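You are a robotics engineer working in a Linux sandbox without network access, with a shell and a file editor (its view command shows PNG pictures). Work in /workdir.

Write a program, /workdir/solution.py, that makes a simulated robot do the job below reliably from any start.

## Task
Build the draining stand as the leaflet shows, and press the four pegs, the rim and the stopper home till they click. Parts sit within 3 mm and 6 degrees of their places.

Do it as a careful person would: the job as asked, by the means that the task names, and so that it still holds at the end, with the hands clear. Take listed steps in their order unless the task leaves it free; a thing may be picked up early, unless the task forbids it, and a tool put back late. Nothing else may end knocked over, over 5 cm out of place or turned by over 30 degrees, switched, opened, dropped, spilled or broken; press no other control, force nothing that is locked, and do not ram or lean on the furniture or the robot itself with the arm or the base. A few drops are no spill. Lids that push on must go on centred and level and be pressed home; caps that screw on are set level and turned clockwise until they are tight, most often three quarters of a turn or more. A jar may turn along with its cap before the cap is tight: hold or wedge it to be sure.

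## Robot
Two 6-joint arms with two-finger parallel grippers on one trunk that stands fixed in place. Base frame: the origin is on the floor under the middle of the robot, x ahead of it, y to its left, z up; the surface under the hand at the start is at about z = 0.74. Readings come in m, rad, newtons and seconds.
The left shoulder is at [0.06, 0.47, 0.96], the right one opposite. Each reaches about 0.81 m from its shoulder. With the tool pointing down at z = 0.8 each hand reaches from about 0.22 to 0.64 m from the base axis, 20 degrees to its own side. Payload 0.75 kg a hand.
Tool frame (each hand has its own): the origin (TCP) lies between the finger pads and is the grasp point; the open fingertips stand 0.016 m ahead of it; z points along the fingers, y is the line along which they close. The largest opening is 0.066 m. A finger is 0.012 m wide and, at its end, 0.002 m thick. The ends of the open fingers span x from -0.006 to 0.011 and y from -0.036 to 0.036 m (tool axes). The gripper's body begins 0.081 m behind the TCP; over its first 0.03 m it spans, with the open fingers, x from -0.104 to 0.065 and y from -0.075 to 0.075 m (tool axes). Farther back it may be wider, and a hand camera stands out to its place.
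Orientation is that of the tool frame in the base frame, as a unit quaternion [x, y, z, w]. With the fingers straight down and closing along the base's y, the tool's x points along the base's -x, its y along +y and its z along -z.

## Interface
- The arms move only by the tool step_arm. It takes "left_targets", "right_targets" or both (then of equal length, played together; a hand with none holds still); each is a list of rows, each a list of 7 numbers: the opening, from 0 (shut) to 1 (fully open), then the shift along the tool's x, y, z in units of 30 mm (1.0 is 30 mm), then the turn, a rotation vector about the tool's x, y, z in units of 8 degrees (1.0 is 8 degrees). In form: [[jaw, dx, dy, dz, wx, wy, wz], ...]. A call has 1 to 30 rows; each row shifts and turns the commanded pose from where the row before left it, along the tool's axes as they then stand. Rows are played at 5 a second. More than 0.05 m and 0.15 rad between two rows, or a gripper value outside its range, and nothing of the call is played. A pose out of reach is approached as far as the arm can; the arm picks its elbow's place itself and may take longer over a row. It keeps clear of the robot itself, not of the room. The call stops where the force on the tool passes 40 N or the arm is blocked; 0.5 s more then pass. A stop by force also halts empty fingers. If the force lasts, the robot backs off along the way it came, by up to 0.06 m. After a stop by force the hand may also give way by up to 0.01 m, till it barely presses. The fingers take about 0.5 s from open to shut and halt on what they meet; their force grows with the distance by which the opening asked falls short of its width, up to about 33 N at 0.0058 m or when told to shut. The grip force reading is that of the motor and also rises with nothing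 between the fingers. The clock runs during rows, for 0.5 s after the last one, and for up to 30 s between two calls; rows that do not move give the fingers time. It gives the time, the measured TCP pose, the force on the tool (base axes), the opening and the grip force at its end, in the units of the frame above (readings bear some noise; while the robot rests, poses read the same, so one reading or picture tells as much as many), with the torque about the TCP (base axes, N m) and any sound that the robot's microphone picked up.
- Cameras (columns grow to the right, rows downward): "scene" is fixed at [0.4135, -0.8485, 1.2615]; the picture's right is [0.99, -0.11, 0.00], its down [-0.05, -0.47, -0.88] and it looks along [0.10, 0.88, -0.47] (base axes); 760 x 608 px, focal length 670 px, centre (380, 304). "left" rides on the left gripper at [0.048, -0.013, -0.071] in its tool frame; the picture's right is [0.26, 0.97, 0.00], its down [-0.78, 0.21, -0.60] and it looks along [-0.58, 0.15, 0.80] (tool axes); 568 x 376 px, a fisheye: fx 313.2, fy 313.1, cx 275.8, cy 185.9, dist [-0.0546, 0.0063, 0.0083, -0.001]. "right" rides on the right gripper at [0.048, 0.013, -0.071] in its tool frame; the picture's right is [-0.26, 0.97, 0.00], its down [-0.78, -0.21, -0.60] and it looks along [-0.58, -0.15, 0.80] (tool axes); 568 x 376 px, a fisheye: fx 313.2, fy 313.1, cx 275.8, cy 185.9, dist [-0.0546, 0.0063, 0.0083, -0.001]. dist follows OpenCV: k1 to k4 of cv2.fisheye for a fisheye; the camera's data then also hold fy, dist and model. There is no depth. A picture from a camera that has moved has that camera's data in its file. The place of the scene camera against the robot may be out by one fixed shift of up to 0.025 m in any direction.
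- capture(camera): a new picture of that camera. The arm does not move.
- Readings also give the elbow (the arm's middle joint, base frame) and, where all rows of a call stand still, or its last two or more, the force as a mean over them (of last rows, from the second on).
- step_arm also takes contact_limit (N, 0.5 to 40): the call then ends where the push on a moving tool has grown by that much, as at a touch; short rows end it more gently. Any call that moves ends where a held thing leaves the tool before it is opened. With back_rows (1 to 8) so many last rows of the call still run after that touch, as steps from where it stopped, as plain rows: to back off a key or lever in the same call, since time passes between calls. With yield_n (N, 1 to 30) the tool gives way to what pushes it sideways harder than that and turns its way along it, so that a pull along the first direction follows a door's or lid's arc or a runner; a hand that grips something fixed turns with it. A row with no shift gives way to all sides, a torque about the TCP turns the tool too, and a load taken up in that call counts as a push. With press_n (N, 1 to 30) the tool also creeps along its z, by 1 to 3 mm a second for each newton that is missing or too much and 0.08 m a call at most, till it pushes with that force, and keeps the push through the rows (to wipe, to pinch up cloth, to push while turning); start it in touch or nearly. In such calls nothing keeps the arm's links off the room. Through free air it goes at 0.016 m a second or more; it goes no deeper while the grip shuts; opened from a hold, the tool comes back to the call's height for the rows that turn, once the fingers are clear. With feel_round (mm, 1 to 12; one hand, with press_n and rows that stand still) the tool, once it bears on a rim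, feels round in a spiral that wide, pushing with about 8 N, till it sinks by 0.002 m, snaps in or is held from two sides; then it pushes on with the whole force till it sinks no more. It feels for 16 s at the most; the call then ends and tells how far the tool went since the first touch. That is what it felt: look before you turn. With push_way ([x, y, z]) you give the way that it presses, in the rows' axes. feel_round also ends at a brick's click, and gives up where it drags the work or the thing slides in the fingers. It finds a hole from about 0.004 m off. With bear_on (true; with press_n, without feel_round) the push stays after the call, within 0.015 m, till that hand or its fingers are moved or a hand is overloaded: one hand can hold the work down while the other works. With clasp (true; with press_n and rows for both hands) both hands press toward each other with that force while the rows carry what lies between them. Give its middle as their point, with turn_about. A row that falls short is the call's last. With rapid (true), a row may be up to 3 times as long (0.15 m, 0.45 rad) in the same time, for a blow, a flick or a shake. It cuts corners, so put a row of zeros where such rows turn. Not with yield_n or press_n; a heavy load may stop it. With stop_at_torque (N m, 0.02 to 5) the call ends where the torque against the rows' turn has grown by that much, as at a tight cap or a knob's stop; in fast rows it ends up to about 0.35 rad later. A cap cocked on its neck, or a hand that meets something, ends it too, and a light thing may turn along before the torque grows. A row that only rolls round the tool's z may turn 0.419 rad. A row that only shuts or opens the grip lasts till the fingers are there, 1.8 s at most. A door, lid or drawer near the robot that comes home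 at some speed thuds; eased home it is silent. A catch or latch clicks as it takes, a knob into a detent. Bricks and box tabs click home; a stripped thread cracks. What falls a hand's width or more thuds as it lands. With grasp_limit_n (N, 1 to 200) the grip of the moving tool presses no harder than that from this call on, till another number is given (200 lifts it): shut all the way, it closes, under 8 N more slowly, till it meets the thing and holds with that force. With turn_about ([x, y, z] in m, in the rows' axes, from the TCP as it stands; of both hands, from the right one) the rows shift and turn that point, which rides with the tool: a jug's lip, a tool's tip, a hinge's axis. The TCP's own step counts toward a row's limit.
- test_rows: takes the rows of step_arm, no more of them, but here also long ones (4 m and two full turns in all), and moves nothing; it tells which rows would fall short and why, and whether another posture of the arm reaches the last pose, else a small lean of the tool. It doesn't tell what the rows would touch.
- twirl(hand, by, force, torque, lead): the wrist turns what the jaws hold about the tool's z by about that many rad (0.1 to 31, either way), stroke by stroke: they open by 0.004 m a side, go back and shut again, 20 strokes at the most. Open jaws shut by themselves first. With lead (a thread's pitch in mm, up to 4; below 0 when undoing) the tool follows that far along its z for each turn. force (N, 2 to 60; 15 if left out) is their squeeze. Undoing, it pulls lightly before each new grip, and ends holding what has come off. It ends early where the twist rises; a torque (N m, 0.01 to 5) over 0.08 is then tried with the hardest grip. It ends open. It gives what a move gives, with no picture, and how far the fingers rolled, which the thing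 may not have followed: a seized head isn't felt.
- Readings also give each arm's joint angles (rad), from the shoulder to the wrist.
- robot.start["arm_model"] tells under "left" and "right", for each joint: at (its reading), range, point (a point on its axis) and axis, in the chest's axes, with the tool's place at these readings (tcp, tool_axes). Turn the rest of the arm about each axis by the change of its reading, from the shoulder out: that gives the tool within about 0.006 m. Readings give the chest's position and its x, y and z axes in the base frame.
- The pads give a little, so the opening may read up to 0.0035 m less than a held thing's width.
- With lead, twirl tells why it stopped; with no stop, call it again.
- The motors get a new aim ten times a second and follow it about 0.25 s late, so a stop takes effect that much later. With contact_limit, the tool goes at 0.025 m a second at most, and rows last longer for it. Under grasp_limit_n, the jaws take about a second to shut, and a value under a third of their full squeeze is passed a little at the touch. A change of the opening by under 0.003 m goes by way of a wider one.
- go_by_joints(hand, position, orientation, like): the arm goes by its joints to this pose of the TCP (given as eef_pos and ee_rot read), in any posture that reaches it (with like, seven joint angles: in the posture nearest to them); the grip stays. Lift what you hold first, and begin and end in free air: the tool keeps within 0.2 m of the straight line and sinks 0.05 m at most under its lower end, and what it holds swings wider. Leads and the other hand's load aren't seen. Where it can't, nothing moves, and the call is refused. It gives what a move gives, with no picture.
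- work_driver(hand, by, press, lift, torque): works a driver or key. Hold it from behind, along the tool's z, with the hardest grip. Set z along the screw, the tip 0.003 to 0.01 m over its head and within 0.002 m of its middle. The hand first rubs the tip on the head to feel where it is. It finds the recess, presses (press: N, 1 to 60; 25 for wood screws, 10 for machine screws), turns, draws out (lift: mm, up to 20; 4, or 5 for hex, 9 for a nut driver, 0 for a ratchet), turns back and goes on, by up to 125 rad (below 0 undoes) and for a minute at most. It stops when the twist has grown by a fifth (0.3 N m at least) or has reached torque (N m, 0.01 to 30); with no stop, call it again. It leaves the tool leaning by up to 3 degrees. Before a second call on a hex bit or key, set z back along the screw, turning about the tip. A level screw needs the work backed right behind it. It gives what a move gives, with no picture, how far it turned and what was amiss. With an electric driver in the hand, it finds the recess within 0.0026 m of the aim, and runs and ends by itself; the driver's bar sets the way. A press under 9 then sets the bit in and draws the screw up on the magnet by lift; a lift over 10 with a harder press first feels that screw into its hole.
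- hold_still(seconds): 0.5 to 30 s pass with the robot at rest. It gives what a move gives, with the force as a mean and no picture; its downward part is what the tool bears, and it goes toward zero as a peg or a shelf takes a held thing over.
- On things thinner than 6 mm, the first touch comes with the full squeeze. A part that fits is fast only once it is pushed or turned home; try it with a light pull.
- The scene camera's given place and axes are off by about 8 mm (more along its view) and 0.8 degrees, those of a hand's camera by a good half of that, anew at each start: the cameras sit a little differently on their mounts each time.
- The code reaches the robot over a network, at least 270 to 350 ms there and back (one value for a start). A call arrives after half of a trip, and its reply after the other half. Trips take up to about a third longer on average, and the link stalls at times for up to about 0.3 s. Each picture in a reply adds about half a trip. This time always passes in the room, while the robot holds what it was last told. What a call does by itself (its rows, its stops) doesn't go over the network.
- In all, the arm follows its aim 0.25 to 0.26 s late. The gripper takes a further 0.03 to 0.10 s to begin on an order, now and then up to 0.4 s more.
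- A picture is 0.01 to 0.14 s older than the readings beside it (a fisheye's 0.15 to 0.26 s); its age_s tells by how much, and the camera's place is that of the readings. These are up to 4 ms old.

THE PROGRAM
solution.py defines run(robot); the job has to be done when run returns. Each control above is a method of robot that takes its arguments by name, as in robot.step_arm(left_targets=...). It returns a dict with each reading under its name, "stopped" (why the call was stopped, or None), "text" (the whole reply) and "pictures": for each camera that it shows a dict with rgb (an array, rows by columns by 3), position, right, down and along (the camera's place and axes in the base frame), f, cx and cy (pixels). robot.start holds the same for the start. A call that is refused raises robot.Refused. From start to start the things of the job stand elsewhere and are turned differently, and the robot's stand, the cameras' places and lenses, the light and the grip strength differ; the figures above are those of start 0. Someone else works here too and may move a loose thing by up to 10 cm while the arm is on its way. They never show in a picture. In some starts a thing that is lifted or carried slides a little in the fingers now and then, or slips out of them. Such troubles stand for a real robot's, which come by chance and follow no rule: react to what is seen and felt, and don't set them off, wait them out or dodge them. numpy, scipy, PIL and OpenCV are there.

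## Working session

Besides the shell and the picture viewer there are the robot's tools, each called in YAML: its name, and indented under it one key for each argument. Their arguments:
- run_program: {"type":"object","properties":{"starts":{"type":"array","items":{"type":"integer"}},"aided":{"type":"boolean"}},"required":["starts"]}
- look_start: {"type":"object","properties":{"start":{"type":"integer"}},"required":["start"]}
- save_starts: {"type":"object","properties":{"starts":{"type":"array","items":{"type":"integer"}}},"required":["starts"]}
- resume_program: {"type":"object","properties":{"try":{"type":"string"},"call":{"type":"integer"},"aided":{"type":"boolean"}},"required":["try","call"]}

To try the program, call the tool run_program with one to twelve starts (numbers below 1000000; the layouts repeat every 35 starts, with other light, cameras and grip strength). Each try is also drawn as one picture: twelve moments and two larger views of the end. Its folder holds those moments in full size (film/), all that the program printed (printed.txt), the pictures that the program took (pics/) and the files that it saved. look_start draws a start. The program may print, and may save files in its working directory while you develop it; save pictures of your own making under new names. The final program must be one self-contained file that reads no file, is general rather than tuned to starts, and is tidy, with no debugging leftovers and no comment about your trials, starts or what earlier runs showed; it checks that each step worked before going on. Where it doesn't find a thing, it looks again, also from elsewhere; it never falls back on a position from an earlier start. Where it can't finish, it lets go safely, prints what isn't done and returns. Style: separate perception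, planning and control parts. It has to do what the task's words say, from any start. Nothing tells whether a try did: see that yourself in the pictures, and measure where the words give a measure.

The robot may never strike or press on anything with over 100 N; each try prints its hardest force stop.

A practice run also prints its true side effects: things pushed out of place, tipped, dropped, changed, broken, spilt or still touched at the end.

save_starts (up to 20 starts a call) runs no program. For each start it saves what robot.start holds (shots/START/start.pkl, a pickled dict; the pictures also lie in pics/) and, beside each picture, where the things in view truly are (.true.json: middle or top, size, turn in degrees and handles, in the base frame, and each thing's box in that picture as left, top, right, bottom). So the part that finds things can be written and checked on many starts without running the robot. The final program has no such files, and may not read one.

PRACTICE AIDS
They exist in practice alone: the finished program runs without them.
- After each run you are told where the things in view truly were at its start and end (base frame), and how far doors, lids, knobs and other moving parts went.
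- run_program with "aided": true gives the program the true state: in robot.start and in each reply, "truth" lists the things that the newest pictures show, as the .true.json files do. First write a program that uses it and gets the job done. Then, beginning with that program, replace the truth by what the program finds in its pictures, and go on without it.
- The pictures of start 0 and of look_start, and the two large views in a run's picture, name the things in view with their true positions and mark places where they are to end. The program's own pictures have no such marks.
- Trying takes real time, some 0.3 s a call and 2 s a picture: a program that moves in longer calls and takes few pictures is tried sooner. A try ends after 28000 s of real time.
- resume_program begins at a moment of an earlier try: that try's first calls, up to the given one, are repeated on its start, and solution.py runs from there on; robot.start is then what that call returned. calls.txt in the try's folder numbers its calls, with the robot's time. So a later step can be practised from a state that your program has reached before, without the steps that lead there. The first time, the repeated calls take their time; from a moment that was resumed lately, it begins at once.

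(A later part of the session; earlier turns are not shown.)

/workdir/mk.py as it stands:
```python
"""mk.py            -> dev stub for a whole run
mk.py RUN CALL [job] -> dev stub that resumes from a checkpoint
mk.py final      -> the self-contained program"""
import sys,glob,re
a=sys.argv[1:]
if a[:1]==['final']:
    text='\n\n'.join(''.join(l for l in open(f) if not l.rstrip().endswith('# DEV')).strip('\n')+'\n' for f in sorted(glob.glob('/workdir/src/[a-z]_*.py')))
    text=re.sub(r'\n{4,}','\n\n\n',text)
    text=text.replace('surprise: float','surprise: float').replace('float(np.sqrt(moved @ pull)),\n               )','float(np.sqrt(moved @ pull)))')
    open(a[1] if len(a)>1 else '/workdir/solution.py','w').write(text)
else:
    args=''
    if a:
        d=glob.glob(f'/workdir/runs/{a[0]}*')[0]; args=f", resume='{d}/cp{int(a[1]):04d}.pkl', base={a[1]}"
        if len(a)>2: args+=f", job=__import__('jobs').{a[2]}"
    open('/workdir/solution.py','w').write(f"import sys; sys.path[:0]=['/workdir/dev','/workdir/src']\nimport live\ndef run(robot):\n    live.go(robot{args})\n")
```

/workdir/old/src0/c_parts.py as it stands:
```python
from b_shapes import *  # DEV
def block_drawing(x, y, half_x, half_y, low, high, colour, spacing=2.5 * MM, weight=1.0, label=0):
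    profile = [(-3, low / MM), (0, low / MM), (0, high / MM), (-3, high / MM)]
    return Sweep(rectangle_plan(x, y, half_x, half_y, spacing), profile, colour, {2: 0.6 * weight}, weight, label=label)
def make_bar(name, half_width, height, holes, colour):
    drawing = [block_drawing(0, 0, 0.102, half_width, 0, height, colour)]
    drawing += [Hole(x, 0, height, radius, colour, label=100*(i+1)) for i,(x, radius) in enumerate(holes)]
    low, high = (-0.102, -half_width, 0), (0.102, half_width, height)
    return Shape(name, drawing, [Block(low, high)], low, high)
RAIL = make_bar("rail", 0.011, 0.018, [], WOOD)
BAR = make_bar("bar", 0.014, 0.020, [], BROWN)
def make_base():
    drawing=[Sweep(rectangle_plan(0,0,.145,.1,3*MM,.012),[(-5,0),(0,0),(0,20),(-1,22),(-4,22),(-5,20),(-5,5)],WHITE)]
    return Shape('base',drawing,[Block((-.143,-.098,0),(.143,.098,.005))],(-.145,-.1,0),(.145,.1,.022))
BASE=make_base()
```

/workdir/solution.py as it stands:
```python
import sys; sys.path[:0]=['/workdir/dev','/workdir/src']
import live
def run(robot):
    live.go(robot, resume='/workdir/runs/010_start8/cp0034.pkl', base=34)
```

```bash
cd /workdir && ls -la . src dev && wc -l src/* && cat mk.py
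```

```text
.:
total 64
drwxr-xr-x 10 agent agent 4096 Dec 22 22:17 .
drwxr-xr-x 22 root  root  4096 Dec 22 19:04 ..
drwxr-xr-x  3 agent agent 4096 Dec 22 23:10 dev
-rw-r--r--  1 agent agent  378 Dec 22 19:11 leaf.py
-rw-r--r--  1 agent agent  996 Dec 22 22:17 mk.py
-rw-r--r--  1 agent agent  448 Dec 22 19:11 mont.py
drwxr-xr-x  5 agent agent 4096 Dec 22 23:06 old
drwxr-xr-x  2 agent agent 4096 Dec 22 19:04 pics
drwxr-xr-x 24 agent agent 4096 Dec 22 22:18 runs
drwxr-xr-x 37 agent agent 4096 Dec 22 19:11 shots
-rw-r--r--  1 agent agent  159 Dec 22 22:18 solution.py
drwxr-xr-x  3 agent agent 4096 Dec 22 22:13 src
drwxr-xr-x  3 agent agent 4096 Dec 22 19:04 start0
-rw-r--r--  1 agent agent  607 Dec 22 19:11 tr.py
drwxr-xr-x  2 agent agent 4096 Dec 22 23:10 v

dev:
total 56544
drwxr-xr-x  3 agent agent     4096 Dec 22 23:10 .
drwxr-xr-x 10 agent agent     4096 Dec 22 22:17 ..
-rw-r--r--  1 agent agent      902 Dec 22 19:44 G.pkl
drwxr-xr-x  2 agent agent     4096 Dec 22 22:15 __pycache__
-rw-r--r--  1 agent agent     3253 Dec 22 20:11 ba.py
-rw-r--r--  1 agent agent    22554 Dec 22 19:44 cams.pkl
-rw-r--r--  1 agent agent 57720069 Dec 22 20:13 cams15.pkl
-rw-r--r--  1 agent agent     1070 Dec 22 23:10 col.py
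-rw-r--r--  1 agent agent      196 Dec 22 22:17 cp.py
-rw-r--r--  1 agent agent     1008 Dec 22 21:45 e1.py
-rw-r--r--  1 agent agent      316 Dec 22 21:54 ed.py
-rw-r--r--  1 agent agent     1103 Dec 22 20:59 k1.py
-rw-r--r--  1 agent agent      914 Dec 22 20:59 k2.py
-rw-r--r--  1 agent agent      695 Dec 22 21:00 k3.py
-rw-r--r--  1 agent agent     1931 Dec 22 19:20 lib0.py
-rw-r--r--  1 agent agent     2603 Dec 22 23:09 live.py
-rw-r--r--  1 agent agent      442 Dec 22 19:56 m15.pkl
-rw-r--r--  1 agent agent     1423 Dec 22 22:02 p1.py
-rw-r--r--  1 agent agent      850 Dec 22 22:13 p2.py
-rw-r--r--  1 agent agent     1025 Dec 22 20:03 plot.py
-rw-r--r--  1 agent agent     5144 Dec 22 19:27 poses5.pkl
-rw-r--r--  1 agent agent      398 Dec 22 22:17 q1.py
-rw-r--r--  1 agent agent      403 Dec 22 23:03 q2.py
-rw-r--r--  1 agent agent      767 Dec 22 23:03 q3.py
-rw-r--r--  1 agent agent      461 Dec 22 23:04 q4.py
-rw-r--r--  1 agent agent     1272 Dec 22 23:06 q5.py
-rw-r--r--  1 agent agent     1347 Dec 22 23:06 q6.py
-rw-r--r--  1 agent agent      895 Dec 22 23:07 q7.py
-rw-r--r--  1 agent agent      162 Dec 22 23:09 q8.py
-rw-r--r--  1 agent agent     1358 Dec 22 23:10 q9.py
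-rw-r--r--  1 agent agent     1786 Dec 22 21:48 rec.py
-rw-r--r--  1 agent agent      733 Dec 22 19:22 sheet.py
-rw-r--r--  1 agent agent      945 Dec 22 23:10 shp.py
-rw-r--r--  1 agent agent     1796 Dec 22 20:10 t1.py
-rw-r--r--  1 agent agent     2359 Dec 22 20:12 t2.py
-rw-r--r--  1 agent agent     1876 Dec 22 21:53 t3.py
-rw-r--r--  1 agent agent      665 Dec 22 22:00 t4.py
-rw-r--r--  1 agent agent      633 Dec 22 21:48 v1.py
-rw-r--r--  1 agent agent     1339 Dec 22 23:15 vis.py

src:
total 156
drwxr-xr-x  3 agent agent  4096 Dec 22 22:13 .
drwxr-xr-x 10 agent agent  4096 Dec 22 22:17 ..
drwxr-xr-x  2 agent agent  4096 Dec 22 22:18 __pycache__
-rw-r--r--  1 agent agent  3277 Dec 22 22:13 a_geometry.py
-rw-r--r--  1 agent agent 13883 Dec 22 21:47 b_shapes.py
-rw-r--r--  1 agent agent 12026 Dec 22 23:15 c_parts.py
-rw-r--r--  1 agent agent  8512 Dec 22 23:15 d_camera.py
-rw-r--r--  1 agent agent  8712 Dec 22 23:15 e_fitting.py
-rw-r--r--  1 agent agent  3738 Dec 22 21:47 f_kinematics.py
-rw-r--r--  1 agent agent 16263 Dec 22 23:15 g_scene.py
-rw-r--r--  1 agent agent 13221 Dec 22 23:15 h_finding.py
-rw-r--r--  1 agent agent 10797 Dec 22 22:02 i_planning.py
-rw-r--r--  1 agent agent 11260 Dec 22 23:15 j_grasping.py
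-rw-r--r--  1 agent agent 10084 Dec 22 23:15 k_control.py
-rw-r--r--  1 agent agent 14228 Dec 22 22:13 l_job.py
      0 src/__pycache__
    114 src/a_geometry.py
    282 src/b_shapes.py
    225 src/c_parts.py
    147 src/d_camera.py
    171 src/e_fitting.py
     68 src/f_kinematics.py
    346 src/g_scene.py
    231 src/h_finding.py
    205 src/i_planning.py
    207 src/j_grasping.py
    188 src/k_control.py
    280 src/l_job.py
   2464 totalwc: src/__pycache__: Is a directory
```

```bash
cd /workdir && cat src/a_*.py src/b_*.py src/c_parts.py
```

```text
import itertools
from dataclasses import dataclass, replace
from functools import cached_property, lru_cache

import cv2
import numpy as np
from scipy.spatial import ConvexHull
from scipy.spatial.transform import Rotation

# ======================================================================================
# Geometry. Poses are 4 x 4 matrices in the base frame; lengths are in m, angles in rad.
# ======================================================================================

MM = 0.001
DEG = np.pi / 180
EX, EY, EZ = np.eye(3)


def unit(v):
    v = np.asarray(v, float)
    return v / np.maximum(np.linalg.norm(v, axis=-1, keepdims=True), 1e-12)


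def norm(v):
    return float(np.linalg.norm(v))


def skew(v):
    return np.array([[0, -v[2], v[1]], [v[2], 0, -v[0]], [-v[1], v[0], 0]])


def turn(vector):
    """The rotation matrix of a rotation vector."""
    return cv2.Rodrigues(np.asarray(vector, float))[0]


def turn_of(rotation):
    """The rotation vector of a rotation matrix."""
    return Rotation.from_matrix(rotation).as_rotvec()


def turn_between(a, b):
    """The smallest rotation that takes direction a to direction b."""
    a, b = unit(a), unit(b)
    axis = np.cross(a, b)
    if norm(axis) < 1e-9:
        axis = np.cross(a, EX if abs(a[0]) < 0.9 else EY)
    return turn(unit(axis) * np.arctan2(norm(np.cross(a, b)), a @ b))


def pose(position=(0, 0, 0), rotation=np.eye(3)):
    """One pose or, from many positions or rotations, many."""
    matrix = np.zeros(np.broadcast_shapes(np.shape(position)[:-1], np.shape(rotation)[:-2]) + (4, 4))
    matrix[..., :3, :3], matrix[..., :3, 3], matrix[..., 3, 3] = rotation, position, 1
    return matrix


def flat_pose(x, y, z, yaw=0.0):
    return pose((x, y, z), turn(EZ * yaw))


def inverse(matrix):
    return pose(-matrix[:3, :3].T @ matrix[:3, 3], matrix[:3, :3].T)


def carry(matrix, points):
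    return np.asarray(points) @ matrix[:3, :3].T + matrix[:3, 3]


def shifted(matrix, shift):
    return pose(matrix[..., :3, 3] + shift, matrix[..., :3, :3])


def nudged(matrix, step):
    """A pose shifted by step[:3] and turned about its own origin by step[3:] (outer axes)."""
    return pose(matrix[:3, 3] + step[:3], turn(step[3:]) @ matrix[:3, :3])


def difference(a, b):
    """The step that nudges pose b onto pose a."""
    return np.r_[a[:3, 3] - b[:3, 3], turn_of(a[:3, :3] @ b[:3, :3].T)]


def lever(origin, point):
    """Turns a step taken about one origin into the same motion taken about another point."""
    matrix = np.eye(6)
    matrix[:3, 3:] = -skew(point - origin)
    return matrix


def in_axes(rotation):
    """Turns a step given in some axes into the outer axes."""
    return np.kron(np.eye(2), rotation)


def scatter(shift, angle):
    """The covariance of a step from its standard deviations along and about the axes."""
    return np.diag(np.r_[np.broadcast_to(shift, 3), np.broadcast_to(angle, 3)] ** 2)


def ramp(value, low, high):
    return np.clip((value - low) / (high - low), 0, 1)


def yaw_of(matrix):
    return float(np.arctan2(matrix[1, 0], matrix[0, 0]))


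def angle_between(a, b):
    return float(np.arccos(np.clip(unit(a) @ unit(b), -1, 1)))


def wrap(angle, period=2 * np.pi):
    return (angle + period / 2) % period - period / 2
from a_geometry import *  # DEV
# ======================================================================================
# Shapes: the edges that a thing shows to a camera, and the room that it takes up.
# Their constructors take millimetres.
# ======================================================================================

GREEN, WOOD, BROWN, WHITE, BLACK, BLUE, STEEL = range(7)

# An outline parts a colour from any other, a crease a bright face from a darker one,
# a spot is the crease round one of the sleeve's perforations, and a seam is any change of shade.
OUTLINE, CREASE, SPOT, SEAM = range(4)


@dataclass
class Edges:
    """Samples of edges: place, tangent and the way to the side that has the colour (or is brighter)."""
    point: np.ndarray
    tangent: np.ndarray
    inward: np.ndarray
    colour: np.ndarray
    kind: np.ndarray
    weight: np.ndarray

    @staticmethod
    def of(point, tangent, inward, colour, kind, weight=1.0):
        n = len(point)
        return Edges(point, np.broadcast_to(tangent, (n, 3)), np.broadcast_to(inward, (n, 3)),
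                     np.full(n, colour), np.full(n, kind), np.full(n, weight))

    @staticmethod
    def join(pieces):
        return Edges(*(np.concatenate(column) for column in zip(*(vars(p).values() for p in pieces))))

    def __getitem__(self, chosen):
        return Edges(*(column[chosen] for column in vars(self).values()))

    def __len__(self):
        return len(self.point)


def circle(count, x=0, y=0):
    """A round plan for a sweep: points and their outward normals."""
    angle = (np.arange(count) + 0.5) * 2 * np.pi / count
    return np.tile([x * MM, y * MM, 0.0], (count, 1)), np.c_[np.cos(angle), np.sin(angle), np.zeros(count)]


def rectangle(half_x, half_y, spacing, radius=0.0, x=0, y=0):
    """A plan for a sweep: points round a rectangle with rounded corners and their outward normals."""
    points, normals = [], []
    for quarter in range(4):
        spin = turn(EZ * quarter * np.pi / 2)
        a, b = (half_x, half_y) if quarter % 2 == 0 else (half_y, half_x)
        count = max(5, int(2 * (b - radius) / spacing))
        side = [(a, t, 0) for t in ((np.arange(count) + 0.5) / count * 2 - 1) * (b - radius)]
        out = [EX] * count
        steps = int(np.ceil(2 * radius / spacing))
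        for angle in (np.arange(steps) + 0.5) / max(steps, 1) * np.pi / 2:
            out.append((np.cos(angle), np.sin(angle), 0))
            side.append((a - radius + radius * out[-1][0], b - radius + radius * out[-1][1], 0))
        points.append(np.array(side) @ spin.T)
        normals.append(np.array(out) @ spin.T)
    return (np.vstack(points) + (x, y, 0)) * MM, np.vstack(normals)


class Sweep:
    """A profile of (outward offset, height) corners, counter-clockwise, swept round a plan.

    Corners named in creases show even between two faces, the flatter one being the brighter.
    The outline is of the given kind and weight.
    """

    def __init__(self, plan, profile, colour, creases=None, outline=(OUTLINE, 1.0)):
        self.centre, self.outward = plan
        self.profile = np.array(profile, float) * MM
        self.colour, self.creases, self.outline = colour, creases or {}, outline
        self.tangent = np.cross(EZ, self.outward)
        self.rings = self.centre + self.profile[:, 0, None, None] * self.outward + self.profile[:, 1, None, None] * EZ
        step = unit(np.diff(self.profile, axis=0))
        self.along = step[:, 0, None, None] * self.outward + step[:, 1, None, None] * EZ
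        self.normals = step[:, 1, None, None] * self.outward - step[:, 0, None, None] * EZ
        self.convex = step[:-1, 0] * step[1:, 1] - step[:-1, 1] * step[1:, 0] > 0
        self.brighter_after = np.abs(step[1:, 0]) > np.abs(step[:-1, 0])
        self.round = bool(np.ptp(self.centre, axis=0).max() < 1e-9)

    def edges(self, eye):
        facing = np.sum(unit(eye - self.rings[:-1]) * self.normals, axis=2)
        pieces = []
        for k in np.flatnonzero(self.convex) + 1:
            ring, before, after = self.rings[k], facing[k - 1], facing[k]
            border = (before > 0) != (after > 0)
            if k in self.creases:
                shown = (before > 0.12) & (after > 0.12)
                if not self.outline or self.outline[0] == SEAM:
                    shown = (after if self.brighter_after[k - 1] else before) > 0.12
                    border &= ~shown
                bright = self.along[k] if self.brighter_after[k - 1] else -self.along[k - 1]
                pieces.append(Edges.of(ring[shown], self.tangent[shown], bright[shown], self.colour, CREASE, self.creases[k]))
            if self.outline:
                inward = -(self.normals[k - 1] + self.normals[k])
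                pieces.append(Edges.of(ring[border], self.tangent[border], inward[border], self.colour, *self.outline))
        return pieces + (self.flanks(eye) if self.round and self.outline else [])

    def flanks(self, eye):
        """The straight outlines of the outer walls of a round thing."""
        offset = eye - self.centre[0]
        bearing, distance = np.arctan2(offset[1], offset[0]), max(norm(offset[:2]), 1e-9)
        pieces = []
        for (r0, z0), (r1, z1) in zip(self.profile[:-1], self.profile[1:]):
            if z1 - z0 < 2.5 * MM:
                continue
            cosine = (r0 + (r1 - r0) * (offset[2] - z0) / (z1 - z0)) / distance
            if abs(cosine) > 0.98:
                continue
            count = max(2, int((z1 - z0) / (2 * MM)))
            t = ((np.arange(count) + 0.5) / count)[:, None]
            for side in (1, -1):
                out = turn(EZ * (bearing + side * np.arccos(cosine)))[:, 0]
                low, high = self.centre[0] + r0 * out + z0 * EZ, self.centre[0] + r1 * out + z1 * EZ
                pieces.append(Edges.of(low + t * (high - low), unit(high - low), -out, self.colour, *self.outline))
        return pieces


class Holes:
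    """The mouths of dark holes, given by their middles, their axes and their radii."""

    def __init__(self, centres, axes, radii, colour, kind=CREASE, weight=1.0, count=14):
        centres = np.array(centres, float)
        axes, radii = np.broadcast_to(axes, centres.shape), np.broadcast_to(radii, len(centres))
        outward = np.array([circle(count)[1] @ turn_between(EZ, axis).T for axis in axes])
        self.axis = np.repeat(axes, count, axis=0)
        ring = (centres[:, None] + radii[:, None, None] * outward).reshape(-1, 3) * MM
        outward = outward.reshape(-1, 3)
        self.all = Edges.of(ring, np.cross(self.axis, outward), outward, colour, kind, weight)

    def edges(self, eye):
        return [self.all[np.sum(unit(eye - self.all.point) * self.axis, axis=1) > 0.35]]


class Wire:
    """A round wire along a line of points."""

    def __init__(self, line, radius, colour):
        self.line, self.radius, self.colour = line * MM, radius * MM, colour
        self.tangent = unit(np.gradient(line, axis=0))

    def edges(self, eye):
        across = np.cross(self.tangent, unit(eye - self.line))
        clear = np.linalg.norm(across, axis=1) > 0.2
        across = unit(across[clear])
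        return [Edges.of(self.line[clear] + side * self.radius * across, self.tangent[clear], -side * across,
                         self.colour, OUTLINE) for side in (1, -1)]


class Block:
    """A solid box with its faces along the axes."""

    def __init__(self, half_x, half_y, low, high, x=0, y=0):
        self.low, self.high = np.array([x - half_x, y - half_y, low]) * MM, np.array([x + half_x, y + half_y, high]) * MM

    def cuts(self, eye, points, grown):
        """Which of the lines from the eye to the points pass through the solid."""
        way = points - eye
        way = np.where(np.abs(way) < 1e-9, 1e-9, way)
        a, b = (self.low - grown - eye) / way, (self.high + grown - eye) / way
        return np.maximum(np.minimum(a, b).max(axis=1), 0) < np.minimum(np.maximum(a, b).min(axis=1), 1)

    def distance(self, points):
        beyond = np.maximum(self.low - points, points - self.high)
        return np.linalg.norm(np.maximum(beyond, 0), axis=-1) + np.minimum(beyond.max(axis=-1), 0)


class Tube:
    """A solid tube, or with no bore a rod, along z."""

    def __init__(self, bore, radius, low, high, x=0, y=0):
        self.centre, self.bore, self.radius = np.array([x, y]) * MM, bore * MM, radius * MM
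        self.low, self.high = np.array([x - radius, y - radius, low]) * MM, np.array([x + radius, y + radius, high]) * MM

    def cuts(self, eye, points, grown):
        way = points - eye
        rise = np.where(np.abs(way[:, 2]) < 1e-9, 1e-9, way[:, 2])
        a, b = (self.low[2] - grown - eye[2]) / rise, (self.high[2] + grown - eye[2]) / rise
        first, last = np.maximum(np.minimum(a, b), 0), np.minimum(np.maximum(a, b), 1)
        start, flat = eye[:2] - self.centre, way[:, :2]
        nearest = np.clip(-(flat @ start) / np.maximum(np.sum(flat ** 2, axis=1), 1e-12), first, last)
        off = [np.linalg.norm(start + t[:, None] * flat, axis=1) for t in (nearest, first, last)]
        return (first < last) & (off[0] < self.radius + grown) & (np.maximum(off[1], off[2]) > self.bore - grown)

    def distance(self, points):
        off = np.linalg.norm(points[..., :2] - self.centre, axis=-1)
        across = np.maximum(off - self.radius, self.bore - off) if self.bore else off - self.radius
        along = np.maximum(self.low[2] - points[..., 2], points[..., 2] - self.high[2])
        return np.hypot(np.maximum(across, 0), np.maximum(along, 0)) + np.minimum(np.maximum(across, along), 0)


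class Beads:
    """A row of solid balls."""

    def __init__(self, centres, radius):
        self.centres, self.radius = centres * MM, radius * MM
        self.low, self.high = self.centres.min(axis=0) - self.radius, self.centres.max(axis=0) + self.radius

    def cuts(self, eye, points, grown):
        way, to_balls = points - eye, self.centres - eye
        length2 = np.sum(way ** 2, axis=1)[:, None]
        dots = way @ to_balls.T
        t = np.clip(dots / length2, 0, 1)
        gap2 = np.sum(to_balls ** 2, axis=1) - 2 * t * dots + t * t * length2
        return gap2.min(axis=1) < (self.radius + grown) ** 2

    def distance(self, points):
        gap2 = np.sum(points ** 2, axis=-1)[..., None] - 2 * points @ self.centres.T + np.sum(self.centres ** 2, axis=1)
        return np.sqrt(np.maximum(gap2.min(axis=-1), 0)) - self.radius


class Hull:
    """A convex solid, given by its corners in metres."""

    def __init__(self, corners):
        self.corners, self.low, self.high = corners, corners.min(axis=0), corners.max(axis=0)
        hull = ConvexHull(corners)
        self.triangles, self.planes = corners[hull.simplices], np.unique(hull.equations.round(6), axis=0)

    def cuts(self, eye, points, grown):
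        normals = self.planes[:, :3]
        outside, rate = normals @ eye + self.planes[:, 3] - grown, (points - eye) @ normals.T
        t = -outside / np.where(np.abs(rate) < 1e-9, 1e-9, rate)
        return np.where(rate <= -1e-9, t, 0).max(axis=1).clip(0) < np.where(rate > -1e-9, t, 1).min(axis=1).clip(max=1)

    def distance(self, points):
        beyond = np.linalg.norm(np.maximum(np.maximum(self.low - points, points - self.high), 0), axis=-1)
        faces = (points @ self.planes[:, :3].T + self.planes[:, 3]).max(axis=-1)
        return np.where(faces > 0, np.maximum(faces, beyond), faces)

    def surface(self, spacing):
        """The corners, and further points spread over the faces."""
        shares = np.array([(a, b, 24 - a - b) for a in range(25) for b in range(25 - a)]) / 24
        points, chosen = (shares @ self.triangles).reshape(-1, 3), [self.corners[0]]
        points = np.vstack([self.corners, points])
        gaps = np.full(len(points), np.inf)
        while gaps.max() > 0.7 * spacing:
            gaps = np.minimum(gaps, np.linalg.norm(points - chosen[-1], axis=1))
            chosen.append(points[len(chosen) if len(chosen) < len(self.corners) else np.argmax(gaps)])
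        return np.array(chosen)


class Shape:
    """A thing in its own frame: the origin is in the middle of its foot, z is up."""

    def __init__(self, drawing, solids):
        self.drawing, self.solids = drawing, solids
        self.low, self.high = np.min([s.low for s in solids], axis=0), np.max([s.high for s in solids], axis=0)
        self.middle, half = (self.low + self.high) / 2, (self.high - self.low) / 2
        self.size = norm(half)
        self.bounds = Block(*half[:2] / MM, self.low[2] / MM, self.high[2] / MM, *self.middle[:2] / MM)

    def edges(self, eye):
        """The edges that show from a point in the thing's frame."""
        found = Edges.join([piece for element in self.drawing for piece in element.edges(eye)])
        return found[~self.hides(eye, found.point + 1.5 * MM * unit(eye - found.point), -0.7 * MM)]

    def hides(self, eye, points, grown):
        hidden = np.zeros(len(points), bool)
        near = np.flatnonzero(self.bounds.cuts(eye, points, grown))
        if len(near):
            for solid in self.solids:
                hidden[near] |= solid.cuts(eye, points[near], grown)
        return hidden

    def distance(self, points):
        return np.min([solid.distance(points) for solid in self.solids], axis=0)

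    @cached_property
    def skin(self):
        """Points spread over the thing's surface."""
        axes = [np.linspace(a, b, int((b - a) / (7 * MM)) + 2) for a, b in zip(self.low, self.high)]
        points = np.array(list(itertools.product(*axes)))
        points = points[np.abs(self.distance(points)) < 4 * MM]
        for _ in range(2):
            slope = np.stack([self.distance(points + 1e-4 * e) - self.distance(points - 1e-4 * e) for e in np.eye(3)], axis=1)
            points = points - unit(slope) * self.distance(points)[:, None]
        return points
from b_shapes import *  # DEV
# ======================================================================================
# The kit and the gripper, in millimetres.
# ======================================================================================


def slab(half_x, half_y, low, high, colour, spacing=3.1, x=0, y=0, outline=(OUTLINE, 1.0), crease=0.6):
    profile = [(-3, low), (0, low), (0, high), (-3, high)]
    return Sweep(rectangle(half_x, half_y, spacing, 0, x, y), profile, colour, {2: crease} if crease else None, outline)


def mat_shape(half_x=158.8, half_y=398.0, thickness=12.0):
    return Shape([slab(half_x, half_y, -thickness, 0, BLUE, 6.3, crease=0)], [Block(half_x, half_y, -thickness, 0)])


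def hoop_holder_shape(half_x=50.0, half_y=105.0, wall=30.0, height=22.0):
    middles = (wall / 2 - half_x, half_x - wall / 2)
    return Shape([slab(wall / 2, half_y, 0, height, WOOD, 3.3, x) for x in middles],
                 [Block(wall / 2, half_y, 0, height, x) for x in middles] + [Block(half_x, half_y, 0, 4)])


def peg_holder_shape(half_x=25.0, half_y=95.0, height=22.0):
    return Shape([slab(half_x, half_y, 0, height, WOOD, 3.3)], [Block(half_x, half_y, 0, height)])


def base_shape(half_x=145.0, half_y=100.0, corner=13.0, wall=17.0, undercut=3.1, floor=6.5,
               row_x=-33.9, rail_y=36.7, bar_y=-62.0, stud=3.7, stud_top=19.6,
               cup_x=103.9, cup_y=44.8, cup=32.6, cup_bore=28.6, cup_top=19.4,
               spout_x=103.8, spout_y=-54.7, spout_bore=4.0, spout_top=19.3):
    studs = [(row_x + end, y) for end in (-92, 92) for y in (rail_y - 35, rail_y + 35, bar_y)] + [(cup_x, cup_y)]
    side = [(-5, 0), (-undercut, 0), (0, wall - 2), (-1, wall), (-4, wall)]
    drawing = [Sweep(rectangle(half_x, half_y, 3.1, corner), side, WHITE),
               Sweep(circle(60, cup_x, cup_y), [(cup, floor), (cup, cup_top), (cup_bore, cup_top), (cup_bore, floor)],
                     WHITE, {1: 0.4, 2: 0.4}, None),
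               Holes([(spout_x, spout_y, spout_top)], EZ, spout_bore, WHITE, count=24)]
    drawing += [Sweep(circle(10, x, y), [(stud, floor), (stud, stud_top), (0, stud_top)], WHITE, {1: 0.3}, None) for x, y in studs]
    solids = [Block(half_x - 4, half_y - 4, 0, floor), Tube(cup_bore, cup, 0, cup_top, cup_x, cup_y),
              Tube(0, 7, 0, spout_top - 1, spout_x, spout_y)]
    solids += [Block(2, half_y - 5, 3, wall - 0.5, side * (half_x - 2.5)) for side in (1, -1)]
    solids += [Block(half_x - 5, 2, 3, wall - 0.5, 0, side * (half_y - 2.5)) for side in (1, -1)]
    return Shape(drawing, solids + [Tube(0, 4, 0, stud_top, x, y) for x, y in studs])


def drilled_shape(half_y, height, holes, hole, end_hole, sunk, colour):
    mouths = Holes([(x, 0, height - sunk) for x in (*holes, -92, 92)], EZ, [hole] * len(holes) + [end_hole] * 2, colour)
    return Shape([slab(102, half_y, 0, height, colour, 2.6), mouths], [Block(102, half_y, 0, height)])


RAIL_HOLES = (-70, -42, -14, 14, 42, 70)
BAR_HOLES = (-66, -22, 22, 66)


def rail_shape(half_y=11.0, height=18.0, hole=4.36, end_hole=4.33, sunk=1.0):
    return drilled_shape(half_y, height, RAIL_HOLES, hole, end_hole, sunk, WOOD)


def bar_shape(half_y=14.0, height=20.0, hole=6.32, end_hole=4.35, sunk=0.7):
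    return drilled_shape(half_y, height, BAR_HOLES, hole, end_hole, sunk, BROWN)


def hoop_shape(half=35.0, wire=4.0, top=90.0):
    spring = top - wire - half
    leg, angle = np.linspace(3, spring, 20), np.linspace(0, np.pi, 42)[1:-1]
    line = np.vstack([np.c_[0 * leg - half, 0 * leg, leg], np.c_[-half * np.cos(angle), 0 * angle, spring + half * np.sin(angle)],
                      np.c_[0 * leg + half, 0 * leg, leg[::-1]]])
    feet = [Sweep(circle(10, x), [(0, 0), (wire - 1, 0), (wire, 1)], GREEN) for x in (-half, half)]
    return Shape([Wire(line, wire, GREEN)] + feet, [Beads(line, wire)])


def peg_shape(shaft=6.0, cap=6.9, cap_low=85.0, cap_high=96.5, tip=3.9, length=100.0, point=4.5):
    return Shape([Sweep(circle(16), [(0, 0), (point, 0), (shaft, 2), (shaft, cap_low)], WOOD),
                  Sweep(circle(20), [(shaft, cap_low), (cap, cap_low), (cap, cap_high), (tip, length), (0, length)], GREEN)],
                 [Tube(0, shaft, 0, length - 2), Tube(0, cap, cap_low, cap_high), Tube(0, tip, 0, length)])


def grid_shape(radius=24.5, ring=20.0, hub=8.8, bore=4.5, height=7.8):
    return Shape([Sweep(circle(56), [(ring, 0), (radius, 0), (radius, height), (ring, height)], GREEN, {2: 0.5}),
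                  Sweep(circle(40), [(radius, height), (ring, height), (ring, 0)], GREEN, {1: 0.6}, None),
                  Sweep(circle(20), [(hub, 0), (hub, height), (bore, height), (bore, 0)], GREEN, {1: 0.5, 2: 1.0}, None)],
                 [Tube(0, radius, 0, height - 0.5)])


def sleeve_shape(radius=28.5, bore=25.5, height=85.0, first_row=20.5, row_pitch=11.0, spot=2.0):
    bearings = [(k + row / 2) * 2 * np.pi / 18 for row in range(5) for k in range(18)]
    axes = np.c_[np.cos(bearings), np.sin(bearings), np.zeros(90)]
    centres = radius * axes + np.outer(np.repeat(first_row + row_pitch * np.arange(5), 18), EZ)
    wall = [(bore, 1), (bore, 0), (radius, 0), (radius, height), (bore, height), (bore, height - 1)]
    return Shape([Sweep(circle(64), wall, STEEL, {1: 0.5, 2: 0.5, 3: 1.0, 4: 1.0}, (SEAM, 0.25)),
                  Holes(centres, axes, spot, STEEL, SPOT, 0.7, 4)], [Tube(bore, radius, 0, height)])


def rim_shape(flange=28.8, spigot=25.0, bore=22.0, shoulder=7.3, height=15.4):
    profile = [(bore, 1), (bore, 0), (spigot, 0), (spigot, shoulder), (flange, shoulder), (flange, height), (bore, height), (bore, 1)]
    return Shape([Sweep(circle(56), profile, GREEN, {5: 0.6}, (OUTLINE, 1.0)),
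                  Sweep(circle(48), [(flange, height), (bore, height), (bore, 0)], GREEN, {1: 0.7}, None)],
                 [Tube(bore, spigot, 0, height), Tube(bore, flange, shoulder, height)])


def stopper_shape(radius=12.0, top=9.6, height=20.0, shoulder=17.6, bore=7.3):
    return Shape([Sweep(circle(36), [(bore, 0), (radius, 0), (radius, shoulder), (top, height), (0, height)], BLACK),
                  Holes([(0, 0, 0)], -EZ, bore, BLACK, weight=0.7)], [Tube(0, radius, 0, shoulder), Tube(0, top, 0, height)])


@dataclass
class Hold:
    """A place to grip a thing: a point on it, the width there along its y, and how far past it the fingertips go."""
    point: tuple
    width: float
    depth: float
    cost: float = 0.0
    facing: float = 0.0                 # turns that y about the thing's z


@dataclass(eq=False)
class Kind:
    """A kind of thing. folds: how often it looks the same in a turn about z (0: round)."""
    name: str
    shape: Shape
    colour: int
    folds: int
    rests: tuple = (np.eye(3),)         # how it may lie on a level surface
    holds: tuple = ()
    entry: float = 0.0                  # mm from where it first meets its seat to where it is home
    clicks: bool = False
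    feet: tuple = ((0, 0, 0),)          # the points that have to meet the seat
    drop: float = 0.0                   # mm above its seat at which the fingers have no more room and let go

    @property
    def round(self):
        return self.folds in (0, 18)


UPRIGHT, ON_SIDE, UPTURNED = np.eye(3), turn(EX * np.pi / 2), turn(EX * np.pi)


def holds_along(width, z):
    return tuple(Hold((x, 0, z), width, 5, abs(x) / 25) for x in (0, -14, 14, -28, 28, -42, 42))


HOOP_HOLDS = (Hold((0, 0, 86), 8, 7), *(Hold((x, 0, 50), 8, depth, 1.0, np.pi / 2) for x in (-35, 35) for depth in (2.5, -0.5)))

MAT = Kind("mat", mat_shape(), BLUE, 2)
HOOP_HOLDER = Kind("hoop holder", hoop_holder_shape(), WOOD, 2)
PEG_HOLDER = Kind("peg holder", peg_holder_shape(), WOOD, 2)
BASE = Kind("base", base_shape(), WHITE, 1)
RAIL = Kind("rail", rail_shape(), WOOD, 2, holds=holds_along(22, 10), entry=14, feet=((-92, 0, 0), (92, 0, 0)))
BAR = Kind("peg bar", bar_shape(), BROWN, 2, holds=holds_along(28, 11), entry=14, feet=RAIL.feet)
HOOP = Kind("hoop", hoop_shape(), GREEN, 2, (ON_SIDE,), HOOP_HOLDS, 17.5, feet=((-35, 0, 0), (35, 0, 0)))
PEG = Kind("peg", peg_shape(), WOOD, 0, (ON_SIDE,), (Hold((0, 0, 91), 13.8, 4), Hold((0, 0, 74), 12, 4, 0.2), Hold((0, 0, 74), 12, 0.5, 0.6)), 20, True)
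GRID = Kind("grid", grid_shape(), GREEN, 0, holds=(Hold((0, 0, 4.8), 49, 2.5), Hold((0, 0, 7.3), 49, 2.5, 0.3)), entry=14, drop=11.5)
SLEEVE = Kind("sleeve", sleeve_shape(), STEEL, 18, (UPRIGHT, ON_SIDE), (Hold((0, 0, 72), 57, 6), Hold((0, 0, 52), 57, 6, 0.3)), 14)
RIM = Kind("rim", rim_shape(), GREEN, 0, (UPRIGHT, UPTURNED), (Hold((0, 0, 12), 57.6, 3),), 7.5, True)
STOPPER = Kind("stopper", stopper_shape(), BLACK, 0, (UPRIGHT, ON_SIDE, UPTURNED), (Hold((0, 0, 12), 24, 4),), 14, True)

WALL_HOLDS = [Hold((x, y, 12.5), 4, 3.5, facing=facing) for x, y, facing in
              ((0, -97.5, 0), (0, 97.5, 0), (-143, 0, np.pi / 2), (143, 0, np.pi / 2))]

# The room that the leaflet on its easel may take up, in the mat's frame.
EASEL = Shape([], [Block(150, 215, -12, 70, 365), Block(130, 215, -12, 290, 385)])

# How the kit is laid out: roughly where the mat lies, the base and the holders on the mat, the hoops and pegs in their holders.
MAT_PLACE = pose((0.48, 0.05, 0.752))
BASE_PLACE = flat_pose(0.0457, 0, 0, -np.pi / 2)
HOOP_HOLDER_PLACE, PEG_HOLDER_PLACE = pose((0.0707, 0.2798, 0)), pose((0.1057, -0.2797, 0))
HOOP_SLOTS = [pose((0, (36 * k - 90) * MM, 4 * MM)) for k in range(6)]
PEG_SLOTS = [pose((0, (67.5 - 45 * k) * MM, 4 * MM)) for k in range(4)]

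# Where the parts belong, in the frame of the base.
FLOOR, ROW_X, RAIL_Y, BAR_Y, CUP, SPOUT = 6.8, -34.1, 36.8, -61.8, (103.9, 44.8), (103.8, -54.7)


def seat(x, y, z, yaw=0.0):
    return flat_pose(x * MM, y * MM, z * MM, yaw)


RAIL_SEATS = [seat(ROW_X, RAIL_Y + side, FLOOR) for side in (35, -35)]
HOOP_SEATS = [seat(ROW_X + x, RAIL_Y, FLOOR + 0.7, np.pi / 2) for x in RAIL_HOLES[::-1]]
GRID_SEAT = SLEEVE_SEAT = seat(*CUP, FLOOR)
RIM_SEAT = seat(*CUP, FLOOR + 77.5)
STOPPER_SEAT = seat(*SPOUT, FLOOR)
BAR_SEAT = seat(ROW_X, BAR_Y, FLOOR)
PEG_SEATS = [seat(ROW_X + x, BAR_Y, FLOOR) for x in BAR_HOLES]

TABLE_TOP = 0.74
MAT_TOP = TABLE_TOP + 0.012

OPENING = 0.066
FINGER_END = 15.6 * MM


def corners(half_x, half_y, low, high, x=0, y=0):
    return np.array(list(itertools.product((x - half_x, x + half_x), (y - half_y, y + half_y), (low, high))), float)


def finger_hulls(gap):
    """Both fingers as the corners of convex pieces, in the tool's frame."""
    middle = [(x, y, -35) for x in (-19.2, 19.1) for y in (5, 24)]
    wedge = [(x, y, 15.6) for x in (-1, 8.9) for y in (0, 2)] + middle
    angle = np.arange(12) * np.pi / 6
    bulge = [(x, y, z) for x, z in (*zip(15 + 13.5 * np.cos(angle), -51.5 + 13.5 * np.sin(angle)), (23.1, -44)) for y in (7, 26.2)]
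    root = middle + [(x, y, -85) for x in (-30, 20) for y in (7, 26.2)]
    return [(np.array(piece) * MM + (0, gap / 2, 0)) * (1, side, 1) for piece in (wedge, bulge, root) for side in (1, -1)]


def body_hulls(side):
    """The slide, the hand's camera, the housing opposite and the motor; side is 1 for the left hand."""
    return [corners(*box) * MM for box in ((24, 72, -111, -81), (15, 14, -98, -64, 50, -13 * side),
                                           (29, 24, -140, -83, -75), (32, 32, -200, -111))]


class FingerEdges:
    """The outlines of the open fingers as their own camera sees them."""

    def edges(self, eye):
        lines = (((8.87, 2.1, 15.6), (19.1, 24, -35), 14, (0, 1, 1)), ((8.87, 0.07, 15.6), (-1, 0.07, 15.6), 5, (0, -1, 1)),
                 ((-1, 0.07, 15.6), (-19, 5, -35), 14, (0, -1, 0)))
        pieces = []
        for (a, b, count, outward), side in itertools.product(lines, (1, -1)):
            mirror, way = np.array([1, side, 1]), np.subtract(b, a)
            points = (a + np.linspace(0.1, 0.85, count)[:, None] * way) * MM + (0, OPENING / 2, 0)
            pieces.append(Edges.of(points * mirror, unit(way) * mirror, -unit(outward) * mirror, BLACK, OUTLINE))
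        return pieces


FINGERS = Shape([FingerEdges()], [Block(1, 1, -200, -199)])
```

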